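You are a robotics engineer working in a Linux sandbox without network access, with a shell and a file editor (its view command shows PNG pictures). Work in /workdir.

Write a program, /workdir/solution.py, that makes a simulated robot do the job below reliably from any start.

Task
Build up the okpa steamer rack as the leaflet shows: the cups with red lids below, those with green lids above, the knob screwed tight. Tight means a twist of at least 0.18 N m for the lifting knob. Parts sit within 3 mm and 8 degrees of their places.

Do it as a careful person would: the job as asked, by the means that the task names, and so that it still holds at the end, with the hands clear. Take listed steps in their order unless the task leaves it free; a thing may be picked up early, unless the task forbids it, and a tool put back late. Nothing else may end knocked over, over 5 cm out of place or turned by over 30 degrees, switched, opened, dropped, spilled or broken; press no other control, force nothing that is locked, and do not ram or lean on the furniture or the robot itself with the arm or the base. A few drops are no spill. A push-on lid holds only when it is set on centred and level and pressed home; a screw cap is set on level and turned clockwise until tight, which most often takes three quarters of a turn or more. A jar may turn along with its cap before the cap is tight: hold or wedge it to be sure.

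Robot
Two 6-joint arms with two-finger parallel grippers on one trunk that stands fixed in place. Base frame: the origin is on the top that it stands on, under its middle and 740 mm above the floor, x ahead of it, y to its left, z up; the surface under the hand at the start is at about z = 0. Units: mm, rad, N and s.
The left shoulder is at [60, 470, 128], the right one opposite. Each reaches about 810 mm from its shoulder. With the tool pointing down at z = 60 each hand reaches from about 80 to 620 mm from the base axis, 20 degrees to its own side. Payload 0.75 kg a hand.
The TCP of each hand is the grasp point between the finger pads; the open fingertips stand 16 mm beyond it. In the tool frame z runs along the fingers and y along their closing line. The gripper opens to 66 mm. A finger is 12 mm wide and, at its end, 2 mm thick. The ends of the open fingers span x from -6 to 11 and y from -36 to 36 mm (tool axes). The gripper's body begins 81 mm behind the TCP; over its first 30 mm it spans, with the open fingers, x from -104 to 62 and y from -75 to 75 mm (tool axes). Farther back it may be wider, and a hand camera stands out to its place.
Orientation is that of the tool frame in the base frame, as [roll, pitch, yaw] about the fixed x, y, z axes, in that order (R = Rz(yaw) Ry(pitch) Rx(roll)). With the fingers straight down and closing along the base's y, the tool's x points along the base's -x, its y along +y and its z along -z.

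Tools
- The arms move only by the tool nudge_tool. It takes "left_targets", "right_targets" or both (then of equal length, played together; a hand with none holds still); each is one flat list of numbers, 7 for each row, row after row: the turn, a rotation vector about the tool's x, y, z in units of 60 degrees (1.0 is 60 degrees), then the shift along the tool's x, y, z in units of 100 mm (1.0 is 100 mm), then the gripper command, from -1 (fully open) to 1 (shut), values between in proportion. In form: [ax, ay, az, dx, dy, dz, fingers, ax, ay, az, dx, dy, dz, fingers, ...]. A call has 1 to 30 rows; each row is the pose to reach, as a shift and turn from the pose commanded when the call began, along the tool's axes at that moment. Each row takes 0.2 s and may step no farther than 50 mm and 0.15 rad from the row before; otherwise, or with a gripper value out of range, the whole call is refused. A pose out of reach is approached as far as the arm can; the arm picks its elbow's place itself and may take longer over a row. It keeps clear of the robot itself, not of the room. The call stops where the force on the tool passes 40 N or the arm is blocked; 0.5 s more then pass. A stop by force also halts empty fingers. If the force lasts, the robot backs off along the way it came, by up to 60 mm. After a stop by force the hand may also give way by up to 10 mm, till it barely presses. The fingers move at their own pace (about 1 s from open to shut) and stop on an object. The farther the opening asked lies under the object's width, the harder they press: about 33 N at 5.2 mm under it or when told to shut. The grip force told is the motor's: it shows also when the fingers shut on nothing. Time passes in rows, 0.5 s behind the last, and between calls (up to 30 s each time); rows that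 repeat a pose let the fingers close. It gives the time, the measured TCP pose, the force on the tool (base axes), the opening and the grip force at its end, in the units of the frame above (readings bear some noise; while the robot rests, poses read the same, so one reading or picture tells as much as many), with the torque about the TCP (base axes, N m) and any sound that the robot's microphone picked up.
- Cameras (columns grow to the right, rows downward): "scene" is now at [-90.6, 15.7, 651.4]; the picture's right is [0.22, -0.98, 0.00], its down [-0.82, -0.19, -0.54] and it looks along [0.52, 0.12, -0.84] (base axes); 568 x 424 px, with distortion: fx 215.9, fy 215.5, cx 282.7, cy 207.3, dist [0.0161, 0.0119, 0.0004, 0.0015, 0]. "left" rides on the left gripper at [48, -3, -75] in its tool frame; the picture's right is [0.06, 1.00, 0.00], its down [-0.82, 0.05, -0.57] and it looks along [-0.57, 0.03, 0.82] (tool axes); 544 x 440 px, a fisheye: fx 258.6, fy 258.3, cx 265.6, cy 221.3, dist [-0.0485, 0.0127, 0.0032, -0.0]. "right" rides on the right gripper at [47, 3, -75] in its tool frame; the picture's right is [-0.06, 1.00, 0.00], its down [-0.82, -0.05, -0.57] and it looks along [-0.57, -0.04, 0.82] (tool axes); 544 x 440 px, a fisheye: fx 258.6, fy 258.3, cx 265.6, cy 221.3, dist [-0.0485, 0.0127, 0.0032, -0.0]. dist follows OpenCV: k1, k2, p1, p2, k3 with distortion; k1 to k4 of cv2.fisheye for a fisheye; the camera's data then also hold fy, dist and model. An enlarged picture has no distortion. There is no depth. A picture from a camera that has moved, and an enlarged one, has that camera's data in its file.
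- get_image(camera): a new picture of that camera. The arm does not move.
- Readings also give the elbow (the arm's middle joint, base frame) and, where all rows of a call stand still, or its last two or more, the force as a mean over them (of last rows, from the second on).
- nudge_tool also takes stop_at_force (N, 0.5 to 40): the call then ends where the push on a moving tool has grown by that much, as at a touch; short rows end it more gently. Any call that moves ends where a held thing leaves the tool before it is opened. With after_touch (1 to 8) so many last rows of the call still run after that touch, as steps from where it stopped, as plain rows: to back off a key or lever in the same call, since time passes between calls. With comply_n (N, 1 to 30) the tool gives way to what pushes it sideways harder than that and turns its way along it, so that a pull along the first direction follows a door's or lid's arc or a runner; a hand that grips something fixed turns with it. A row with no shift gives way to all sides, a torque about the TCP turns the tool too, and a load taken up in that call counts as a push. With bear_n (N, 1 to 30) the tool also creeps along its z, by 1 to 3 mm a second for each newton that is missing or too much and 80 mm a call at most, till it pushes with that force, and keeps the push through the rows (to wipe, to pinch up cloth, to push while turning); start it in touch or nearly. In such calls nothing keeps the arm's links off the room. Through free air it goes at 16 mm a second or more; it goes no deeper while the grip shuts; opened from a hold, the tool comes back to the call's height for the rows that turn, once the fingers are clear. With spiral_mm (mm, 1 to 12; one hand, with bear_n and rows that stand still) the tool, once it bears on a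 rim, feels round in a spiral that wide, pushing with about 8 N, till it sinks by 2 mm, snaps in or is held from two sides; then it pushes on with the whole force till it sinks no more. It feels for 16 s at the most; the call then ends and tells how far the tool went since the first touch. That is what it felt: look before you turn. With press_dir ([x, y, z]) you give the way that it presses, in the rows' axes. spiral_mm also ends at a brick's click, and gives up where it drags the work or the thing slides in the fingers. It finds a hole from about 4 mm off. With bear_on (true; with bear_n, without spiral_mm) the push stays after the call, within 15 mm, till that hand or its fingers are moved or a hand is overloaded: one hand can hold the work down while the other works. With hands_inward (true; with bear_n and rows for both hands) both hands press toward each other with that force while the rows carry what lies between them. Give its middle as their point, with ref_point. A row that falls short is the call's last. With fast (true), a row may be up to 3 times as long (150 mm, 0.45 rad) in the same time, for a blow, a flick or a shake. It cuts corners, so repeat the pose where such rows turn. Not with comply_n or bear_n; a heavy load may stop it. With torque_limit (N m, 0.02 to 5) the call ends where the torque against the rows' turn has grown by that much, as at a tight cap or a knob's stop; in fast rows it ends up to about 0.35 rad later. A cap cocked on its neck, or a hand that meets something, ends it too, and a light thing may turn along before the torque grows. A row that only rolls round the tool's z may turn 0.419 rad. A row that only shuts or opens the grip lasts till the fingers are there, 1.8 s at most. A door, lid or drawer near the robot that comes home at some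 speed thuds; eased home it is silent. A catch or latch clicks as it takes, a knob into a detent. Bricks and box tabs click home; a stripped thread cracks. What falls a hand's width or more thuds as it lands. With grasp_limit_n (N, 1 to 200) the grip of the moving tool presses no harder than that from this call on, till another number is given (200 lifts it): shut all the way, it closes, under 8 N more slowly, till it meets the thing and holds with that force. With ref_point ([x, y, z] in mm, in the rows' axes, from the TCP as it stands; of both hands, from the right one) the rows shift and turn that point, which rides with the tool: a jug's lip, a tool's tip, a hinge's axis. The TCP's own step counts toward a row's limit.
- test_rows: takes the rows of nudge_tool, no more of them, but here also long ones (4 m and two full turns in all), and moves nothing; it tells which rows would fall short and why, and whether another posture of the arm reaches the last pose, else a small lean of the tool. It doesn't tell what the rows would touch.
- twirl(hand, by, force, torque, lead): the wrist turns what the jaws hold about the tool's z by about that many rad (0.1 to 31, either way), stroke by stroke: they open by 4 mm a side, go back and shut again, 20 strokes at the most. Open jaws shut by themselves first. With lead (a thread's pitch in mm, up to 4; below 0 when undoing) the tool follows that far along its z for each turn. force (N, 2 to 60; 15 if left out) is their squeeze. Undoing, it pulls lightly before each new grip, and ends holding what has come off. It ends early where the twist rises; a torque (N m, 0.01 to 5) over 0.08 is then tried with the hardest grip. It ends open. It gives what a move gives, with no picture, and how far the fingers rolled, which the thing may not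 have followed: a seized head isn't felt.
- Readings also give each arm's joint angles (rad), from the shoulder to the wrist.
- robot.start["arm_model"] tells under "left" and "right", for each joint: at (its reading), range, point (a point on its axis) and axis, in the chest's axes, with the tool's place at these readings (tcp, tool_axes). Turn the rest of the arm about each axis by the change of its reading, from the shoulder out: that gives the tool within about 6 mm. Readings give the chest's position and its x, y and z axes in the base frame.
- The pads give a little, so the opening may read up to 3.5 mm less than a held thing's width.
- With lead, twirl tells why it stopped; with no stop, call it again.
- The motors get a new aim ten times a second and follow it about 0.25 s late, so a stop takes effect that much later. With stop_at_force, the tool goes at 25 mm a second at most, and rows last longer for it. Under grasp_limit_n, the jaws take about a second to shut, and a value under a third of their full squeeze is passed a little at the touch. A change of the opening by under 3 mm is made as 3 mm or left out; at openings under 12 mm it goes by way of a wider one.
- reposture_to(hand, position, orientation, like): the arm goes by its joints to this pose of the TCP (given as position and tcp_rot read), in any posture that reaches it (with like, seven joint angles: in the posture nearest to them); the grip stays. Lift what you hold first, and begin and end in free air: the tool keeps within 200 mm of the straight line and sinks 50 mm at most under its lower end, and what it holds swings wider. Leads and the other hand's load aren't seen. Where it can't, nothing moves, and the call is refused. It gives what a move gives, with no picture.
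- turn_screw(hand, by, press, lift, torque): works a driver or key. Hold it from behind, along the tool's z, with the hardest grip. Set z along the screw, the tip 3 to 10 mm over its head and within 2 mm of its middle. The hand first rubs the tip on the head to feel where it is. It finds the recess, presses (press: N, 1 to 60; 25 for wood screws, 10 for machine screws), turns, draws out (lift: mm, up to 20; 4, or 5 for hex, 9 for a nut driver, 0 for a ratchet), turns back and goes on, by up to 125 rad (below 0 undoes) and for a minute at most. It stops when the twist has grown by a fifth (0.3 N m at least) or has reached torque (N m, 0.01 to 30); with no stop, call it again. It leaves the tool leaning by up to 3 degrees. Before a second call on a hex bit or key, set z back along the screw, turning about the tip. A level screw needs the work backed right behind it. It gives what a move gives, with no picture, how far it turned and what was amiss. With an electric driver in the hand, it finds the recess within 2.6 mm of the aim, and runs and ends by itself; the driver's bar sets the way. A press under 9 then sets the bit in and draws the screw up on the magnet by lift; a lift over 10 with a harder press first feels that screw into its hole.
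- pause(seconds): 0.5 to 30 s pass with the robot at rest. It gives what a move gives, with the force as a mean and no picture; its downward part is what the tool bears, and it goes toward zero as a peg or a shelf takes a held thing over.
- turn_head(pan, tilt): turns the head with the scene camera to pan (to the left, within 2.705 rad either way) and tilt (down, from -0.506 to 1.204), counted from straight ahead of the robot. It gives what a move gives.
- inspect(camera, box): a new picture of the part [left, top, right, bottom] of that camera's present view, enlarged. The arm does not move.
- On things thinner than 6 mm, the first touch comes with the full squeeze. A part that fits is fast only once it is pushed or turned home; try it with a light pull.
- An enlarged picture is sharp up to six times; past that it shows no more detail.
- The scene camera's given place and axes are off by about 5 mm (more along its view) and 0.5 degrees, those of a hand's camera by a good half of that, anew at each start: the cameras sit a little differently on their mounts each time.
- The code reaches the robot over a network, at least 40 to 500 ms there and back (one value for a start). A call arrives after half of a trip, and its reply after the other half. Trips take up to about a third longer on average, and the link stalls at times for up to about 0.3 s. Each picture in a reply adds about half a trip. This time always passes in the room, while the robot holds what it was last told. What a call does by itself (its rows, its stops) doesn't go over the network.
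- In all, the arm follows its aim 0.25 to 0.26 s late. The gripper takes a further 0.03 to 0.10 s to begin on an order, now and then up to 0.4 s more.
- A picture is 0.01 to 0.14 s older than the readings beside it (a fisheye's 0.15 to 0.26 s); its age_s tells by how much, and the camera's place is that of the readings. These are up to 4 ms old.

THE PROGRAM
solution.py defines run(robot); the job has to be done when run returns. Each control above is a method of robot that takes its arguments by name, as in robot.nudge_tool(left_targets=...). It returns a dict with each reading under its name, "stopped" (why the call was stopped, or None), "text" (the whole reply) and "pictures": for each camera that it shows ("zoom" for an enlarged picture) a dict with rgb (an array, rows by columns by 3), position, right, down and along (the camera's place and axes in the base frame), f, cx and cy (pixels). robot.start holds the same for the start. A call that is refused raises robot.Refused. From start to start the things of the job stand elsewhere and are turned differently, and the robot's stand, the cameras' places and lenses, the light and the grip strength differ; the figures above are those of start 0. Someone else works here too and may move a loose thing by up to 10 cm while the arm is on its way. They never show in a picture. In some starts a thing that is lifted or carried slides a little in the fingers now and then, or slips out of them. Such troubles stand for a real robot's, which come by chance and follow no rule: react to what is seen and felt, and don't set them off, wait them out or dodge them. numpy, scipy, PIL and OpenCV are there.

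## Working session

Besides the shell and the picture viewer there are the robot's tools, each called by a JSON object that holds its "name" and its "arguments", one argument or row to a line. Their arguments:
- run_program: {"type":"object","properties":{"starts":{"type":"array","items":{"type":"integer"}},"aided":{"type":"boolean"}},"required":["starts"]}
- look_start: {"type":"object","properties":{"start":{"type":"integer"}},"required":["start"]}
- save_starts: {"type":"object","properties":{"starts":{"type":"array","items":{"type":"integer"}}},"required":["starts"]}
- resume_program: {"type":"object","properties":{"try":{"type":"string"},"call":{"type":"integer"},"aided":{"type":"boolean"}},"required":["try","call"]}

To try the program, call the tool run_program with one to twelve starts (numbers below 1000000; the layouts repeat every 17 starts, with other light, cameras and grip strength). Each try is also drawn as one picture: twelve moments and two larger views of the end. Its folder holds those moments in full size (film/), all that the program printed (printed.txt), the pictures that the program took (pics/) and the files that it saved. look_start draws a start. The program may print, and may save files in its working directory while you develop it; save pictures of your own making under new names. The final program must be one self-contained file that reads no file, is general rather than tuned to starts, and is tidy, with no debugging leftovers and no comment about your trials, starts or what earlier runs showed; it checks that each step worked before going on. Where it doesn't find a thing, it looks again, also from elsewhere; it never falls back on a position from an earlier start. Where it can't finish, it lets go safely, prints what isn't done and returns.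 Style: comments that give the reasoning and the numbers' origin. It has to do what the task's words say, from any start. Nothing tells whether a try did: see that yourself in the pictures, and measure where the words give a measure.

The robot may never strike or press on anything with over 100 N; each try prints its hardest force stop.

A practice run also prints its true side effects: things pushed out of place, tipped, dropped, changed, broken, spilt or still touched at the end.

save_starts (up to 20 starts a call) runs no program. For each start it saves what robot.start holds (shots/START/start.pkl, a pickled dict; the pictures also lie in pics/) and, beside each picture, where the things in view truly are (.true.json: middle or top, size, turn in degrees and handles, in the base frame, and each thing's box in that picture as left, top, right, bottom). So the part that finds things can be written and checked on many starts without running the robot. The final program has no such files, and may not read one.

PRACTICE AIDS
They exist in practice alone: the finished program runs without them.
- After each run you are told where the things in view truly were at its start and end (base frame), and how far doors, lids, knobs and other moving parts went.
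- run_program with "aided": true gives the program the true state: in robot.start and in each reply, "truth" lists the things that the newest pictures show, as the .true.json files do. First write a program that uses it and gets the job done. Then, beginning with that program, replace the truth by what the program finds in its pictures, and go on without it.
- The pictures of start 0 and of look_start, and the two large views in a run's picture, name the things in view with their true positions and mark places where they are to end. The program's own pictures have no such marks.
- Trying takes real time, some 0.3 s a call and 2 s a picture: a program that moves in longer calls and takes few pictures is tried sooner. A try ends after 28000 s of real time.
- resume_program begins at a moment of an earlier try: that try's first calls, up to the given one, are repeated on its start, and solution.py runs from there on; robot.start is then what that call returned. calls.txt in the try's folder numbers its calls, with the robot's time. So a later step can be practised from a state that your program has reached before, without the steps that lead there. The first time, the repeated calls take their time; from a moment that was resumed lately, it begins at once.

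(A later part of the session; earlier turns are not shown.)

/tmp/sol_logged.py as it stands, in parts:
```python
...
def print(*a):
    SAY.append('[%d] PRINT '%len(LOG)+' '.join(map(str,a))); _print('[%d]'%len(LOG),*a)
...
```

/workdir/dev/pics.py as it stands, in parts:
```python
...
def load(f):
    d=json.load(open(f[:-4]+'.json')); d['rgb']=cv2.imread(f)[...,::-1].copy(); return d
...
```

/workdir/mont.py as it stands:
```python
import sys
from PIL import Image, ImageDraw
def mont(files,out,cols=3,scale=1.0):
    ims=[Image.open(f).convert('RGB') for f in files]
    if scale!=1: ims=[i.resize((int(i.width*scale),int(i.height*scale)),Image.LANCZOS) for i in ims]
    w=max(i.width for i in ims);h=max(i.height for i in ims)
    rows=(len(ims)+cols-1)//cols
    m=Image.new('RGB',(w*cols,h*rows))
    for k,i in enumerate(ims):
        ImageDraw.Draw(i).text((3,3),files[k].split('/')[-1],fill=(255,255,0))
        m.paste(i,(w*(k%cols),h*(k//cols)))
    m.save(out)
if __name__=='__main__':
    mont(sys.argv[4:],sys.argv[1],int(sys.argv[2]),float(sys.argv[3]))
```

{"name": "run_program", "arguments": {
  "starts": [168,169,170,171,172,173,174,175,176,177,178,179]
}}

```text
start 168: the program ran to its end; ended at 1033 s after 598 calls; force stops 0; side effects: none; picture: runs/044_start168/film.png
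truly, at the start (base frame, mm): steamer stand middle [307.0, 41.0, 80.0], turned 86.0 degrees; steamer tier middle [448.0, 381.0, 24.0], turned 175.0 degrees; red okpa cup middle [101.0, 221.0, 26.0], turned 45.0 degrees; red okpa cup middle [239.0, -245.0, 35.0], turned 128.0 degrees; red okpa cup middle [268.0, 343.0, 35.0], turned -140.0 degrees; red okpa cup middle [475.0, 61.0, 26.0], turned -18.0 degrees; steamer tier middle [485.0, -301.0, 24.0], turned -65.0 degrees; green okpa cup middle [264.0, -350.0, 35.0], turned 124.0 degrees; green okpa cup middle [158.0, 351.0, 26.0], turned -103.0 degrees; green okpa cup middle [242.0, -157.0, 35.0], turned 168.0 degrees; green okpa cup middle [404.0, 163.0, 25.0], turned 180.0 degrees; spacer sleeve middle [472.0, 138.0, 20.0], turned 141.0 degrees; lifting knob middle [488.0, -38.0, 14.0], turned -126.0 degrees; right cup board middle [361.0, -234.0, 5.0], turned -92.0 degrees; steamer leaflet middle [640.0, 50.0, 133.0], turned -90.0 degrees; left cup board middle [360.0, 350.0, 5.0], turned -90.0 degrees
truly, at the end (base frame, mm): steamer stand middle [307.0, 40.0, 80.0], turned 86.0 degrees; steamer tier middle [308.0, 40.0, 130.0], turned 175.0 degrees; red okpa cup middle [269.0, 85.0, 44.0], turned 70.0 degrees; red okpa cup middle [345.0, -5.0, 44.0], turned 107.0 degrees; red okpa cup middle [262.0, 1.0, 44.0], turned -176.0 degrees; steamer tier middle [308.0, 39.0, 60.0], turned -4.0 degrees; green okpa cup middle [345.0, -5.0, 114.0], turned 74.0 degrees; green okpa cup middle [269.0, 85.0, 114.0], turned -121.0 degrees; green okpa cup middle [262.0, 1.0, 114.0], turned 166.0 degrees; green okpa cup middle [352.0, 79.0, 114.0], turned -175.0 degrees; lifting knob middle [307.0, 40.0, 159.0], turned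 -129.0 degrees; left cup board middle [360.0, 350.0, 5.0], turned -90.0 degrees; yellow t-shirt middle [300.0, 644.0, 35.0], its own corners (two of the hem, then the upper outer ends) [[295.0, 563.0, 2.0], [277.0, 639.0, 1.0], [398.0, 661.0, 1.0], [227.0, 583.0, 3.0]], the middle of its top edge [352.0, 736.0, 2.0], 17% lying open; right cup board middle [361.0, -234.0, 5.0], turned -92.0 degrees
Looking again: the tier is no longer where it was.
The rack is built and its knob is tight.

start 169: the program ran to its end; ended at 868 s after 615 calls; force stops 0; side effects: none; picture: runs/044_start169/film.png
truly, at the start (base frame, mm): steamer stand middle [325.0, 7.0, 80.0], turned -91.0 degrees; steamer tier middle [424.0, 384.0, 24.0], turned -90.0 degrees; red okpa cup middle [53.0, 252.0, 26.0], turned -119.0 degrees; red okpa cup middle [241.0, -268.0, 35.0], turned 131.0 degrees; red okpa cup middle [139.0, 303.0, 26.0], turned -3.0 degrees; red okpa cup middle [478.0, 33.0, 26.0], turned 95.0 degrees; steamer tier middle [445.0, -346.0, 24.0], turned 161.0 degrees; green okpa cup middle [206.0, -361.0, 35.0], turned -124.0 degrees; green okpa cup middle [236.0, 213.0, 35.0], turned 153.0 degrees; green okpa cup middle [114.0, -113.0, 26.0], turned -82.0 degrees; green okpa cup middle [398.0, 183.0, 30.0], turned -105.0 degrees; spacer sleeve middle [370.0, 258.0, 29.0], turned 133.0 degrees; lifting knob middle [494.0, -44.0, 14.0], turned -124.0 degrees; yellow t-shirt middle [300.0, 644.0, 35.0], its own corners (two of the hem, then the upper outer ends) [[295.0, 563.0, 2.0], [277.0, 639.0, 1.0], [398.0, 660.0, 1.0], [227.0, 583.0, 3.0]], the middle of its top edge [353.0, 736.0, 2.0], 17% lying open; left cup board middle [366.0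, 344.0, 5.0], turned -90.0 degrees; right cup board middle [362.0, -251.0, 5.0], turned -89.0 degrees
truly, at the end (base frame, mm): steamer stand middle [328.0, 6.0, 80.0], turned -91.0 degrees; steamer tier middle [328.0, 6.0, 130.0], turned 179.0 degrees; red okpa cup middle [286.0, 49.0, 44.0], turned -120.0 degrees; red okpa cup middle [285.0, -36.0, 44.0], turned -170.0 degrees; red okpa cup middle [368.0, -36.0, 44.0], turned -48.0 degrees; steamer tier middle [328.0, 6.0, 60.0], turned -180.0 degrees; green okpa cup middle [369.0, -36.0, 114.0], turned -164.0 degrees; green okpa cup middle [287.0, 49.0, 114.0], turned 144.0 degrees; green okpa cup middle [287.0, -35.0, 114.0], turned -108.0 degrees; green okpa cup middle [370.0, 48.0, 114.0], turned -104.0 degrees; lifting knob middle [328.0, 6.0, 159.0], turned -40.0 degrees; yellow t-shirt middle [300.0, 644.0, 35.0], its own corners (two of the hem, then the upper outer ends) [[295.0, 563.0, 2.0], [277.0, 639.0, 1.0], [398.0, 660.0, 1.0], [227.0, 583.0, 3.0]], the middle of its top edge [353.0, 736.0, 2.0], 17% lying open; left cup board middle [366.0, 344.0, 5.0], turned -90.0 degrees; right cup board middle [362.0, -251.0, 5.0], turned -89.0 degrees
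The rack is built and its knob is tight.

start 170: the program ran to its end; ended at 809 s after 548 calls; force stops 0; side effects: none; picture: runs/044_start170/film.png
truly, at the start (base frame, mm): steamer stand middle [339.0, 150.0, 80.0], turned 90.0 degrees; steamer tier middle [407.0, 474.0, 24.0], turned 85.0 degrees; red okpa cup middle [113.0, 291.0, 26.0], turned -158.0 degrees; red okpa cup middle [261.0, -224.0, 35.0], turned 100.0 degrees; red okpa cup middle [233.0, 519.0, 35.0], turned -72.0 degrees; red okpa cup middle [328.0, -68.0, 35.0], turned 79.0 degrees; steamer tier middle [425.0, -278.0, 24.0], turned -102.0 degrees; green okpa cup middle [238.0, -303.0, 35.0], turned 90.0 degrees; green okpa cup middle [204.0, 430.0, 35.0], turned 5.0 degrees; green okpa cup middle [111.0, -67.0, 26.0], turned 134.0 degrees; green okpa cup middle [472.0, 312.0, 35.0], turned 75.0 degrees; spacer sleeve middle [473.0, 154.0, 20.0], turned 31.0 degrees; lifting knob middle [484.0, 75.0, 14.0], turned 10.0 degrees; right cup board middle [360.0, -200.0, 5.0], turned -90.0 degrees; steamer leaflet middle [640.0, 100.0, 133.0], turned -90.0 degrees; left cup board middle [360.0, 400.0, 5.0], turned -90.0 degrees
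truly, at the end (base frame, mm): steamer stand middle [341.0, 149.0, 80.0], turned 89.0 degrees; steamer tier middle [341.0, 149.0, 60.0], turned 0.0 degrees; red okpa cup middle [300.0, 191.0, 44.0], turned -67.0 degrees; red okpa cup middle [382.0, 106.0, 44.0], turned 20.0 degrees; red okpa cup middle [299.0, 108.0, 44.0], turned 128.0 degrees; steamer tier middle [341.0, 149.0, 130.0], turned -1.0 degrees; green okpa cup middle [300.0, 108.0, 114.0], turned 47.0 degrees; green okpa cup middle [299.0, 192.0, 114.0], turned -20.0 degrees; green okpa cup middle [382.0, 107.0, 114.0], turned 165.0 degrees; green okpa cup middle [383.0, 190.0, 114.0], turned 58.0 degrees; lifting knob middle [341.0, 149.0, 159.0], turned -21.0 degrees; left cup board middle [360.0, 400.0, 5.0], turned -90.0 degrees; yellow t-shirt middle [300.0, 694.0, 35.0], its own corners (two of the hem, then the upper outer ends) [[295.0, 613.0, 2.0], [277.0, 689.0, 1.0], [398.0, 710.0, 1.0], [227.0, 633.0, 3.0]], the middle of its top edge [353.0, 786.0, 2.0], 17% lying open; right cup board middle [360.0, -200.0, 5.0], turned -90.0 degrees
The rack is built and its knob is tight.

start 171: the program ran to its end; ended at 767 s after 549 calls; force stops 0; side effects: none; picture: runs/044_start171/film.png
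truly, at the start (base frame, mm): steamer stand middle [336.0, 68.0, 80.0], turned -82.0 degrees; steamer tier middle [414.0, 421.0, 24.0], turned 89.0 degrees; red okpa cup middle [86.0, 333.0, 26.0], turned -81.0 degrees; red okpa cup middle [248.0, -199.0, 35.0], turned 171.0 degrees; red okpa cup middle [115.0, 219.0, 26.0], turned 32.0 degrees; red okpa cup middle [488.0, -35.0, 26.0], turned -78.0 degrees; steamer tier middle [414.0, -372.0, 24.0], turned -175.0 degrees; green okpa cup middle [251.0, -337.0, 35.0], turned 130.0 degrees; green okpa cup middle [271.0, 356.0, 35.0], turned -178.0 degrees; green okpa cup middle [234.0, -110.0, 35.0], turned 27.0 degrees; green okpa cup middle [397.0, 226.0, 35.0], turned 85.0 degrees; spacer sleeve middle [475.0, 269.0, 29.0], turned -175.0 degrees; lifting knob middle [387.0, -162.0, 23.0], turned -96.0 degrees; steamer leaflet middle [640.0, 36.0, 133.0], turned -88.0 degrees; right cup board middle [354.0, -251.0, 5.0], turned -90.0 degrees; left cup board middle [360.0, 350.0, 5.0], turned -90.0 degrees
truly, at the end (base frame, mm): steamer stand middle [337.0, 67.0, 80.0], turned -82.0 degrees; steamer tier middle [337.0, 67.0, 60.0], turned 7.0 degrees; red okpa cup middle [300.0, 20.0, 44.0], turned 176.0 degrees; red okpa cup middle [290.0, 103.0, 44.0], turned 59.0 degrees; red okpa cup middle [384.0, 31.0, 44.0], turned -56.0 degrees; steamer tier middle [337.0, 66.0, 130.0], turned -174.0 degrees; green okpa cup middle [382.0, 30.0, 114.0], turned 109.0 degrees; green okpa cup middle [375.0, 113.0, 114.0], turned 161.0 degrees; green okpa cup middle [300.0, 21.0, 114.0], turned -13.0 degrees; green okpa cup middle [291.0, 102.0, 114.0], turned 45.0 degrees; lifting knob middle [337.0, 67.0, 159.0],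 turned -138.0 degrees; left cup board middle [360.0, 350.0, 5.0], turned -90.0 degrees; yellow t-shirt middle [300.0, 644.0, 35.0], its own corners (two of the hem, then the upper outer ends) [[295.0, 563.0, 2.0], [277.0, 639.0, 1.0], [398.0, 661.0, 1.0], [227.0, 583.0, 3.0]], the middle of its top edge [352.0, 736.0, 2.0], 17% lying open; right cup board middle [354.0, -251.0, 5.0], turned -90.0 degrees
The rack is built and its knob is tight.

start 172: the program ran to its end; ended at 948 s after 596 calls; force stops 0; side effects: none; picture: runs/044_start172/film.png
truly, at the start (base frame, mm): steamer stand middle [293.0, 74.0, 80.0], turned 3.0 degrees; steamer tier middle [466.0, 395.0, 24.0], turned -84.0 degrees; red okpa cup middle [250.0, 460.0, 35.0], turned 62.0 degrees; red okpa cup middle [228.0, -261.0, 35.0], turned 130.0 degrees; red okpa cup middle [162.0, 233.0, 26.0], turned 119.0 degrees; red okpa cup middle [481.0, 48.0, 26.0], turned -66.0 degrees; steamer tier middle [432.0, -328.0, 24.0], turned 26.0 degrees; green okpa cup middle [227.0, -349.0, 35.0], turned 90.0 degrees; green okpa cup middle [118.0, 328.0, 26.0], turned -85.0 degrees; green okpa cup middle [205.0, -130.0, 35.0], turned 128.0 degrees; green okpa cup middle [501.0, -56.0, 26.0], turned -90.0 degrees; spacer sleeve middle [468.0, 153.0, 20.0], turned 5.0 degrees; lifting knob middle [423.0, -86.0, 14.0], turned -46.0 degrees; right cup board middle [350.0, -247.0, 5.0], turned -90.0 degrees; steamer leaflet middle [640.0, 50.0, 133.0], turned -90.0 degrees; left cup board middle [351.0, 341.0, 5.0], turned -88.0 degrees
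truly, at the end (base frame, mm): steamer stand middle [295.0, 73.0, 80.0], turned 3.0 degrees; steamer tier middle [295.0, 73.0, 60.0], turned -177.0 degrees; red okpa cup middle [339.0, 33.0, 44.0], turned 10.0 degrees; red okpa cup middle [255.0, 28.0, 44.0], turned 174.0 degrees; red okpa cup middle [252.0, 113.0, 44.0], turned 123.0 degrees; steamer tier middle [295.0, 73.0, 130.0], turned 92.0 degrees; green okpa cup middle [335.0, 115.0, 114.0], turned 69.0 degrees; green okpa cup middle [251.0, 113.0, 114.0], turned -85.0 degrees; green okpa cup middle [338.0, 32.0, 114.0], turned 76.0 degrees; green okpa cup middle [254.0, 29.0, 114.0], turned -62.0 degrees; lifting knob middle [295.0, 73.0, 159.0], turned -67.0 degrees; yellow t-shirt middle [300.0, 644.0, 35.0], its own corners (two of the hem, then the upper outer ends) [[295.0, 563.0, 2.0], [277.0, 639.0, 1.0], [398.0, 660.0, 1.0], [227.0, 583.0, 3.0]], the middle of its top edge [353.0, 736.0, 2.0], 17% lying open; left cup board middle [351.0, 341.0, 5.0], turned -88.0 degrees; right cup board middle [350.0, -247.0, 5.0], turned -90.0 degrees
The rack is built and its knob is tight.

start 173: the program ran to its end; ended at 1040 s after 723 calls; force stops 0; side effects: none; picture: runs/044_start173/film.png
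truly, at the start (base frame, mm): steamer stand middle [311.0, 136.0, 80.0], turned 25.0 degrees; steamer tier middle [418.0, 490.0, 24.0], turned -90.0 degrees; red okpa cup middle [211.0, 587.0, 35.0], turned 1.0 degrees; red okpa cup middle [259.0, -102.0, 35.0], turned -155.0 degrees; red okpa cup middle [101.0, 317.0, 26.0], turned -3.0 degrees; red okpa cup middle [489.0, 88.0, 26.0], turned 173.0 degrees; steamer tier middle [443.0, -281.0, 24.0], turned 174.0 degrees; green okpa cup middle [132.0, -242.0, 26.0], turned 129.0 degrees; green okpa cup middle [213.0, 450.0, 35.0], turned 58.0 degrees; green okpa cup middle [103.0, -23.0, 26.0], turned 113.0 degrees; green okpa cup middle [373.0, 270.0, 25.0], turned -179.0 degrees; spacer sleeve middle [426.0, 279.0, 13.0], turned 0.0 degrees; lifting knob middle [393.0, -60.0, 23.0], turned 149.0 degrees; right cup board middle [360.0, -150.0, 5.0], turned -90.0 degrees; steamer leaflet middle [639.0, 170.0, 133.0], turned -89.0 degrees
truly, at the end (base frame, mm): steamer stand middle [313.0, 134.0, 80.0], turned 25.0 degrees; steamer tier middle [313.0, 134.0, 60.0], turned -153.0 degrees; red okpa cup middle [255.0, 153.0, 44.0], turned -120.0 degrees; red okpa cup middle [369.0, 116.0, 44.0], turned 155.0 degrees; red okpa cup middle [294.0, 78.0, 44.0], turned -175.0 degrees; steamer tier middle [313.0, 134.0, 130.0], turned -65.0 degrees; green okpa cup middle [369.0, 114.0, 114.0], turned 48.0 degrees; green okpa cup middle [334.0, 189.0, 114.0], turned 8.0 degrees; green okpa cup middle [293.0, 79.0, 114.0], turned 142.0 degrees; green okpa cup middle [258.0, 156.0, 114.0], turned 148.0 degrees; lifting knob middle [313.0, 134.0, 159.0], turned 103.0 degrees; left cup board middle [360.0, 450.0, 5.0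], turned -90.0 degrees; yellow t-shirt middle [300.0, 744.0, 35.0], its own corners (two of the hem, then the upper outer ends) [[295.0, 663.0, 2.0], [277.0, 739.0, 1.0], [398.0, 760.0, 1.0], [227.0, 683.0, 3.0]], the middle of its top edge [353.0, 836.0, 2.0], 17% lying open; right cup board middle [360.0, -150.0, 5.0], turned -90.0 degrees
Looking again: no sleeve is to be seen.
The rack is built and its knob is tight.

start 174: the program ran to its end; ended at 864 s after 611 calls; force stops 0; side effects: none; picture: runs/044_start174/film.png
truly, at the start (base frame, mm): steamer stand middle [330.0, 50.0, 80.0], turned -90.0 degrees; steamer tier middle [418.0, 390.0, 24.0], turned -90.0 degrees; red okpa cup middle [32.0, 301.0, 26.0], turned -176.0 degrees; red okpa cup middle [270.0, -268.0, 35.0], turned 149.0 degrees; red okpa cup middle [130.0, 233.0, 26.0], turned 121.0 degrees; red okpa cup middle [483.0, 55.0, 26.0], turned -9.0 degrees; steamer tier middle [479.0, -290.0, 24.0], turned -5.0 degrees; green okpa cup middle [238.0, -353.0, 35.0], turned 90.0 degrees; green okpa cup middle [265.0, 377.0, 35.0], turned 63.0 degrees; green okpa cup middle [152.0, -110.0, 25.0], turned -99.0 degrees; green okpa cup middle [330.0, 190.0, 30.0], turned 33.0 degrees; spacer sleeve middle [489.0, 143.0, 20.0], turned -111.0 degrees; lifting knob middle [507.0, -134.0, 23.0], turned 110.0 degrees; yellow t-shirt middle [300.0, 644.0, 35.0], its own corners (two of the hem, then the upper outer ends) [[295.0, 563.0, 2.0], [277.0, 639.0, 1.0], [398.0, 661.0, 1.0], [227.0, 583.0, 3.0]], the middle of its top edge [352.0, 736.0, 2.0], 17% lying open; right cup board middle [360.0, -250.0, 5.0], turned -90.0 degrees; left cup board middle [360.0, 350.0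, 5.0], turned -90.0 degrees
truly, at the end (base frame, mm): steamer stand middle [331.0, 47.0, 80.0], turned -91.0 degrees; steamer tier middle [331.0, 47.0, 60.0], turned 179.0 degrees; red okpa cup middle [372.0, 88.0, 44.0], turned -29.0 degrees; red okpa cup middle [373.0, 4.0, 44.0], turned 135.0 degrees; red okpa cup middle [291.0, 90.0, 44.0], turned 145.0 degrees; red okpa cup middle [289.0, 6.0, 44.0], turned -11.0 degrees; steamer tier middle [331.0, 47.0, 130.0], turned 89.0 degrees; green okpa cup middle [289.0, 6.0, 114.0], turned 53.0 degrees; green okpa cup middle [289.0, 90.0, 114.0], turned 23.0 degrees; green okpa cup middle [371.0, 3.0, 114.0], turned -175.0 degrees; green okpa cup middle [373.0, 89.0, 114.0], turned 35.0 degrees; lifting knob middle [331.0, 47.0, 159.0], turned 132.0 degrees; left cup board middle [360.0, 350.0, 5.0], turned -90.0 degrees; yellow t-shirt middle [300.0, 644.0, 35.0], its own corners (two of the hem, then the upper outer ends) [[295.0, 563.0, 2.0], [277.0, 639.0, 1.0], [398.0, 661.0, 1.0], [227.0, 583.0, 3.0]], the middle of its top edge [352.0, 736.0, 2.0], 17% lying open; right cup board middle [360.0, -250.0, 5.0], turned -90.0 degrees
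Looking again: the red cup is no longer where it was.
The rack is built and its knob is tight.

start 175: the program ran to its end; ended at 835 s after 572 calls; force stops 0; side effects: none; picture: runs/044_start175/film.png
truly, at the start (base frame, mm): steamer stand middle [323.0, 22.0, 80.0], turned -105.0 degrees; steamer tier middle [434.0, 389.0, 24.0], turned 167.0 degrees; red okpa cup middle [259.0, 260.0, 35.0], turned 30.0 degrees; red okpa cup middle [238.0, -265.0, 35.0], turned 130.0 degrees; red okpa cup middle [256.0, 375.0, 35.0], turned 170.0 degrees; red okpa cup middle [493.0, -44.0, 26.0], turned -97.0 degrees; steamer tier middle [467.0, -346.0, 24.0], turned -25.0 degrees; green okpa cup middle [211.0, -366.0, 35.0], turned 149.0 degrees; green okpa cup middle [103.0, 263.0, 26.0], turned 91.0 degrees; green okpa cup middle [238.0, -177.0, 35.0], turned 170.0 degrees; green okpa cup middle [359.0, 167.0, 25.0], turned 3.0 degrees; spacer sleeve middle [491.0, 50.0, 20.0], turned 0.0 degrees; lifting knob middle [461.0, -153.0, 23.0], turned -94.0 degrees; left cup board middle [360.0, 350.0, 5.0], turned -90.0 degrees; right cup board middle [360.0, -250.0, 5.0], turned -90.0 degrees; yellow t-shirt middle [300.0, 644.0, 35.0], its own corners (two of the hem, then the upper outer ends) [[295.0, 563.0, 2.0], [277.0, 639.0, 1.0], [398.0, 660.0, 1.0], [227.0, 583.0, 3.0]], the middle of its top edge [353.0, 736.0, 2.0], 17% lying open
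truly, at the end (base frame, mm): steamer stand middle [324.0, 22.0, 80.0], turned -106.0 degrees; steamer tier middle [324.0, 22.0, 60.0], turned 75.0 degrees; red okpa cup middle [294.0, 73.0, 44.0], turned 16.0 degrees; red okpa cup middle [352.0, -30.0, 44.0], turned 110.0 degrees; red okpa cup middle [273.0, -7.0, 44.0], turned 111.0 degrees; red okpa cup middle [374.0, 51.0, 44.0], turned -158.0 degrees; steamer tier middle [324.0, 21.0, 130.0], turned 74.0 degrees; green okpa cup middle [353.0, -31.0, 114.0], turned 111.0 degrees; green okpa cup middle [296.0, 74.0, 114.0], turned -155.0 degrees; green okpa cup middle [273.0, -7.0, 114.0], turned 177.0 degrees; green okpa cup middle [376.0, 50.0, 114.0], turned 8.0 degrees; lifting knob middle [324.0, 22.0, 159.0], turned -112.0 degrees; yellow t-shirt middle [300.0, 644.0, 35.0], its own corners (two of the hem, then the upper outer ends) [[295.0, 563.0, 2.0], [277.0, 639.0, 1.0], [398.0, 660.0, 1.0], [227.0, 583.0, 3.0]], the middle of its top edge [353.0, 736.0, 2.0], 17% lying open; left cup board middle [360.0, 350.0, 5.0], turned -90.0 degrees; right cup board middle [360.0, -250.0, 5.0], turned -90.0 degrees
The rack is built and its knob is tight.

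start 176: the program ran to its end; ended at 790 s after 560 calls; force stops 0; side effects: none; picture: runs/044_start176/film.png
truly, at the start (base frame, mm): steamer stand middle [268.0, 22.0, 80.0], turned 4.0 degrees; steamer tier middle [461.0, 390.0, 24.0], turned 92.0 degrees; red okpa cup middle [249.0, 438.0, 35.0], turned -176.0 degrees; red okpa cup middle [238.0, -265.0, 35.0], turned 130.0 degrees; red okpa cup middle [205.0, 220.0, 35.0], turned -25.0 degrees; red okpa cup middle [352.0, -146.0, 35.0], turned 21.0 degrees; steamer tier middle [469.0, -350.0, 24.0], turned 126.0 degrees; green okpa cup middle [238.0, -353.0, 35.0], turned 90.0 degrees; green okpa cup middle [85.0, 284.0, 26.0], turned 80.0 degrees; green okpa cup middle [92.0, -111.0, 26.0], turned -44.0 degrees; green okpa cup middle [322.0, 240.0, 35.0], turned -146.0 degrees; spacer sleeve middle [469.0, 148.0, 20.0], turned -48.0 degrees; lifting knob middle [481.0, -13.0, 14.0], turned 110.0 degrees; steamer leaflet middle [643.0, 51.0, 133.0], turned -89.0 degrees; right cup board middle [360.0, -250.0, 5.0], turned -90.0 degrees; left cup board middle [350.0, 346.0, 5.0], turned -86.0 degrees
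truly, at the end (base frame, mm): steamer stand middle [270.0, 20.0, 80.0], turned 4.0 degrees; steamer tier middle [270.0, 21.0, 60.0], turned 4.0 degrees; red okpa cup middle [316.0, -18.0, 44.0], turned 87.0 degrees; red okpa cup middle [227.0, 59.0, 44.0], turned -25.0 degrees; red okpa cup middle [233.0, -24.0, 44.0], turned 42.0 degrees; steamer tier middle [270.0, 20.0, 130.0], turned -176.0 degrees; green okpa cup middle [316.0, -18.0, 114.0], turned 66.0 degrees; green okpa cup middle [310.0, 65.0, 114.0], turned 52.0 degrees; green okpa cup middle [233.0, -24.0, 114.0], turned -59.0 degrees; green okpa cup middle [227.0, 59.0, 114.0], turned -171.0 degrees; lifting knob middle [270.0, 20.0, 159.0], turned 105.0 degrees; yellow t-shirt middle [300.0, 644.0, 35.0], its own corners (two of the hem, then the upper outer ends) [[295.0, 563.0, 2.0], [277.0, 639.0, 1.0], [398.0, 661.0, 1.0], [227.0, 583.0, 3.0]], the middle of its top edge [352.0, 736.0, 2.0], 17% lying open; left cup board middle [350.0, 346.0, 5.0], turned -86.0 degrees; right cup board middle [360.0, -250.0, 5.0], turned -90.0 degrees
The rack is built and its knob is tight.

start 177: the program ran to its end; ended at 871 s after 594 calls; force stops 0; side effects: none; picture: runs/044_start177/film.png
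truly, at the start (base frame, mm): steamer stand middle [346.0, -25.0, 80.0], turned 157.0 degrees; steamer tier middle [454.0, 297.0, 24.0], turned 2.0 degrees; red okpa cup middle [23.0, 119.0, 26.0], turned 49.0 degrees; red okpa cup middle [260.0, -372.0, 35.0], turned 11.0 degrees; red okpa cup middle [235.0, 216.0, 35.0], turned -68.0 degrees; red okpa cup middle [323.0, -168.0, 25.0], turned 171.0 degrees; steamer tier middle [496.0, -401.0, 24.0], turned -101.0 degrees; green okpa cup middle [267.0, -460.0, 35.0], turned 58.0 degrees; green okpa cup middle [79.0, 288.0, 26.0], turned 94.0 degrees; green okpa cup middle [136.0, -237.0, 26.0], turned 48.0 degrees; green okpa cup middle [324.0, 147.0, 35.0], turned -150.0 degrees; spacer sleeve middle [498.0, 72.0, 20.0], turned -76.0 degrees; lifting knob middle [409.0, -225.0, 23.0], turned -126.0 degrees; yellow t-shirt middle [300.0, 544.0, 35.0], its own corners (two of the hem, then the upper outer ends) [[295.0, 463.0, 2.0], [277.0, 539.0, 1.0], [398.0, 560.0, 1.0], [227.0, 483.0, 3.0]], the middle of its top edge [353.0, 636.0, 2.0], 17% lying open; right cup board middle [360.0, -350.0, 5.0], turned -90.0 degrees; left cup board middle [360.0, 250.0, 5.0], turned -90.0 degrees
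truly, at the end (base frame, mm): steamer stand middle [346.0, -24.0, 80.0], turned 157.0 degrees; steamer tier middle [346.0, -24.0, 60.0], turned -23.0 degrees; red okpa cup middle [401.0, -2.0, 44.0], turned 122.0 degrees; red okpa cup middle [291.0, -45.0, 44.0], turned 78.0 degrees; red okpa cup middle [324.0, 31.0, 44.0], turned -72.0 degrees; red okpa cup middle [367.0, -79.0, 44.0], turned 160.0 degrees; steamer tier middle [346.0, -24.0, 130.0], turned -23.0 degrees; green okpa cup middle [369.0, -79.0, 114.0], turned 52.0 degrees; green okpa cup middle [401.0, -2.0, 114.0], turned -171.0 degrees; green okpa cup middle [291.0, -45.0, 114.0], turned 108.0 degrees; green okpa cup middle [324.0, 31.0, 114.0], turned -167.0 degrees; lifting knob middle [346.0, -24.0, 159.0], turned -129.0 degrees; yellow t-shirt middle [300.0, 544.0, 35.0], its own corners (two of the hem, then the upper outer ends) [[295.0, 463.0, 2.0], [277.0, 539.0, 1.0], [398.0, 560.0, 1.0], [227.0, 483.0, 3.0]], the middle of its top edge [353.0, 636.0, 2.0], 17% lying open; right cup board middle [360.0, -350.0, 5.0], turned -90.0 degrees; left cup board middle [360.0, 250.0, 5.0], turned -90.0 degrees
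The rack is built and its knob is tight.

start 178: the program ran to its end; ended at 858 s after 563 calls; force stops 0; side effects: none; picture: runs/044_start178/film.png
truly, at the start (base frame, mm): steamer stand middle [333.0, 128.0, 80.0], turned 104.0 degrees; steamer tier middle [499.0, 429.0, 24.0], turned 7.0 degrees; red okpa cup middle [241.0, 535.0, 35.0], turned -50.0 degrees; red okpa cup middle [238.0, -215.0, 35.0], turned 130.0 degrees; red okpa cup middle [91.0, 258.0, 26.0], turned 162.0 degrees; red okpa cup middle [479.0, -117.0, 35.0], turned 55.0 degrees; steamer tier middle [412.0, -316.0, 24.0], turned -4.0 degrees; green okpa cup middle [238.0, -303.0, 35.0], turned 90.0 degrees; green okpa cup middle [225.0, 431.0, 35.0], turned 162.0 degrees; green okpa cup middle [163.0, -71.0, 25.0], turned 95.0 degrees; green okpa cup middle [495.0, 53.0, 26.0], turned -85.0 degrees; spacer sleeve middle [484.0, 188.0, 20.0], turned -42.0 degrees; lifting knob middle [477.0, -20.0, 14.0], turned 160.0 degrees; right cup board middle [360.0, -200.0, 5.0], turned -90.0 degrees; steamer leaflet middle [640.0, 100.0, 133.0], turned -90.0 degrees; left cup board middle [336.0, 405.0, 5.0], turned -91.0 degrees
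truly, at the end (base frame, mm): steamer stand middle [335.0, 126.0, 80.0], turned 103.0 degrees; steamer tier middle [334.0, 126.0, 60.0], turned -77.0 degrees; red okpa cup middle [385.0, 96.0, 44.0], turned 44.0 degrees; red okpa cup middle [284.0, 158.0, 44.0], turned 173.0 degrees; red okpa cup middle [303.0, 76.0, 44.0], turned 95.0 degrees; steamer tier middle [334.0, 126.0, 130.0], turned 104.0 degrees; green okpa cup middle [304.0, 75.0, 114.0], turned 162.0 degrees; green okpa cup middle [283.0, 157.0, 114.0], turned 128.0 degrees; green okpa cup middle [384.0, 96.0, 114.0], turned 41.0 degrees; green okpa cup middle [365.0, 177.0, 114.0], turned -78.0 degrees; lifting knob middle [335.0, 126.0, 159.0], turned 135.0 degrees; left cup board middle [336.0, 405.0, 5.0], turned -91.0 degrees; yellow t-shirt middle [300.0, 694.0, 35.0], its own corners (two of the hem, then the upper outer ends) [[295.0, 613.0, 2.0], [277.0, 689.0, 1.0], [398.0, 710.0, 1.0], [227.0, 633.0, 3.0]], the middle of its top edge [353.0, 786.0, 2.0], 17% lying open; right cup board middle [360.0, -200.0, 5.0], turned -90.0 degrees
The rack is built and its knob is tight.

start 179: the program ran to its end; ended at 871 s after 634 calls; force stops 0; side effects: none; picture: runs/044_start179/film.png
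truly, at the start (base frame, mm): steamer stand middle [269.0, 68.0, 80.0], turned 27.0 degrees; steamer tier middle [504.0, 415.0, 24.0], turned 2.0 degrees; red okpa cup middle [273.0, 478.0, 35.0], turned 149.0 degrees; red okpa cup middle [230.0, -259.0, 35.0], turned 129.0 degrees; red okpa cup middle [170.0, 246.0, 26.0], turned 46.0 degrees; red okpa cup middle [348.0, -65.0, 25.0], turned 179.0 degrees; steamer tier middle [419.0, -391.0, 24.0], turned 95.0 degrees; green okpa cup middle [229.0, -347.0, 35.0], turned 89.0 degrees; green okpa cup middle [81.0, 299.0, 26.0], turned -96.0 degrees; green okpa cup middle [233.0, -135.0, 35.0], turned 164.0 degrees; green okpa cup middle [329.0, 248.0, 35.0], turned -149.0 degrees; spacer sleeve middle [466.0, -19.0, 20.0], turned 60.0 degrees; lifting knob middle [498.0, -116.0, 23.0], turned 149.0 degrees; steamer leaflet middle [641.0, 76.0, 133.0], turned -91.0 degrees; right cup board middle [353.0, -245.0, 5.0], turned -91.0 degrees; left cup board middle [363.0, 352.0, 5.0], turned -89.0 degrees
truly, at the end (base frame, mm): steamer stand middle [269.0, 68.0, 80.0], turned 26.0 degrees; steamer tier middle [269.0, 69.0, 130.0], turned -64.0 degrees; red okpa cup middle [326.0, 49.0, 44.0], turned 108.0 degrees; red okpa cup middle [250.0, 13.0, 44.0], turned 177.0 degrees; red okpa cup middle [214.0, 88.0, 44.0], turned 117.0 degrees; steamer tier middle [269.0, 68.0, 60.0], turned -155.0 degrees; green okpa cup middle [325.0, 48.0, 114.0], turned 70.0 degrees; green okpa cup middle [213.0, 88.0, 114.0], turned -73.0 degrees; green okpa cup middle [250.0, 12.0, 114.0], turned -168.0 degrees; green okpa cup middle [288.0, 125.0, 114.0], turned -164.0 degrees; lifting knob middle [269.0, 68.0, 159.0], turned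 160.0 degrees; left cup board middle [363.0, 352.0, 5.0], turned -89.0 degrees; yellow t-shirt middle [300.0, 644.0, 35.0], its own corners (two of the hem, then the upper outer ends) [[295.0, 563.0, 2.0], [277.0, 639.0, 1.0], [398.0, 660.0, 1.0], [227.0, 583.0, 3.0]], the middle of its top edge [353.0, 736.0, 2.0], 17% lying open; right cup board middle [353.0, -245.0, 5.0], turned -91.0 degrees
Looking again: the left arm stopped short: stopped in row 6 (left hand): the held thing left the tool; the commanded pose is now the measured one.
The rack is built and its knob is tight.
```

```bash
cd /workdir && rm -rf /tmp/ends && mkdir -p /tmp/ends && for d in runs/044_start*; do cp $(ls $d/pics/*_zoom.png|sort -V|tail -1) /tmp/ends/${d##*start}.png; done; python3 mont.py /tmp/m.png 4 0.8 /tmp/ends/*.png; ls runs/044_start179 runs/044_start179/film; cat runs/044_start179/printed.txt
```

```text
runs/044_start179:
calls.txt
film
film.png
pics
printed.txt
solution.py

runs/044_start179/film:
00_0s.png
01_36s.png
02_73s.png
03_117s.png
04_151s.png
05_213s.png
06_271s.png
07_379s.png
08_471s.png
09_651s.png
10_763s.png
11_871s.png
Looking again: the left arm stopped short: stopped in row 6 (left hand): the held thing left the tool; the commanded pose is now the measured one.
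The rack is built and its knob is tight.
```

View /tmp/m.png

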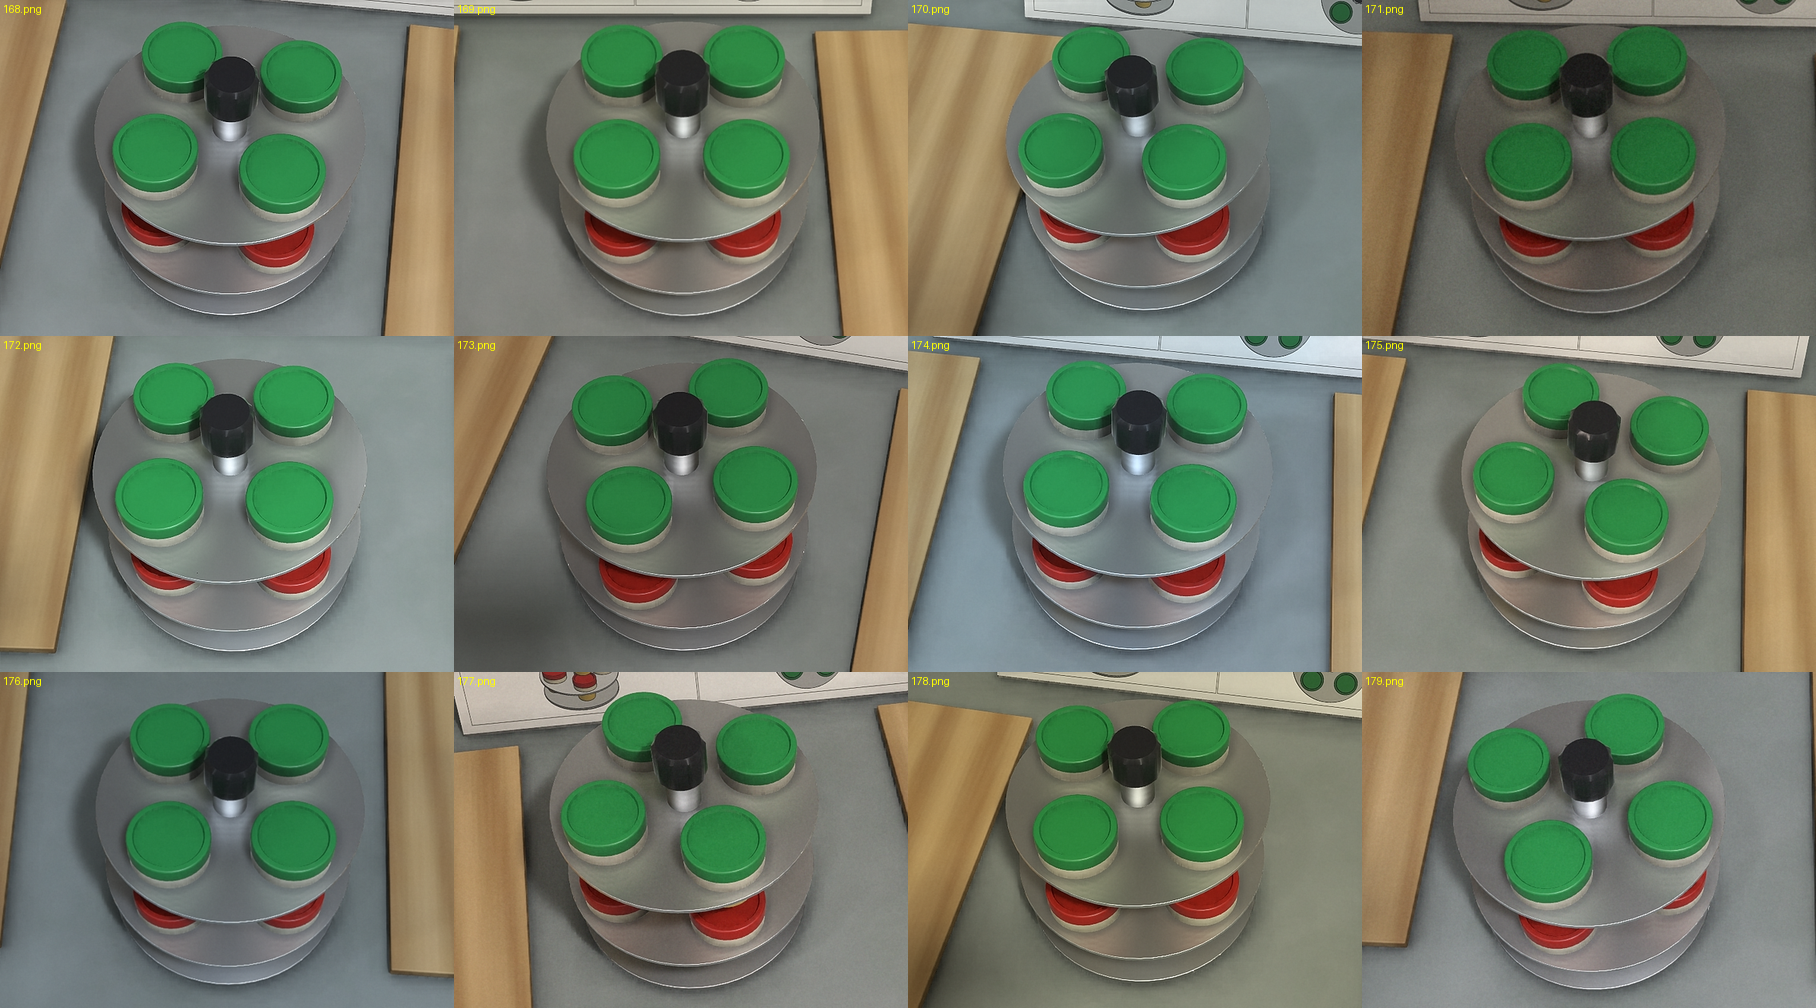

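```bash
cd /workdir && cat > /tmp/reds.py <<'E'
import glob,os,re,shutil
import numpy as np, cv2
os.makedirs('/tmp/reds',exist_ok=True)
for f in glob.glob('/tmp/reds/*'): os.remove(f)
for d in sorted(glob.glob('runs/044_start*')):
    fs=sorted(glob.glob(d+'/pics/*_zoom.png'),key=lambda s:int(os.path.basename(s).split('_')[0]))
    import json
    last=json.load(open(fs[-1][:-4]+'.json'))
    best=None
    for f in fs:
        j=json.load(open(f[:-4]+'.json'))
        a=np.array(j.get('along')); b=np.array(last.get('along'))
        if a@b<np.cos(np.radians(4)) or np.linalg.norm(np.array(j['position'])-last['position'])>30: continue
        im=cv2.imread(f).astype(int)
        red=((im[...,2]>1.9*im[...,1])&(im[...,2]>80)).astype(np.uint8)
        n,l,st,_=cv2.connectedComponentsWithStats(red)
        big=(st[1:,4]>3500).sum()
        if big>=4 or (best is None): best=f
    print(d,best,len(fs))
    shutil.copy(best,'/tmp/reds/'+d.split('start')[1]+'.png')
E
python3 /tmp/reds.py && python3 mont.py /tmp/m2.png 4 0.8 /tmp/reds/*.png; grep -n "left the tool" runs/044_start179/calls.txt | cut -c1-300
```

```text
runs/044_start168 runs/044_start168/pics/371_zoom.png 188
runs/044_start169 runs/044_start169/pics/426_zoom.png 183
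runs/044_start170 runs/044_start170/pics/341_zoom.png 167
runs/044_start171 runs/044_start171/pics/346_zoom.png 167
runs/044_start172 runs/044_start172/pics/361_zoom.png 182
runs/044_start173 runs/044_start173/pics/494_zoom.png 255
runs/044_start174 runs/044_start174/pics/398_zoom.png 183
runs/044_start175 runs/044_start175/pics/351_zoom.png 177
runs/044_start176 runs/044_start176/pics/337_zoom.png 169
runs/044_start177 runs/044_start177/pics/366_zoom.png 177
runs/044_start178 runs/044_start178/pics/365_zoom.png 171
runs/044_start179 runs/044_start179/pics/417_zoom.png 189
```

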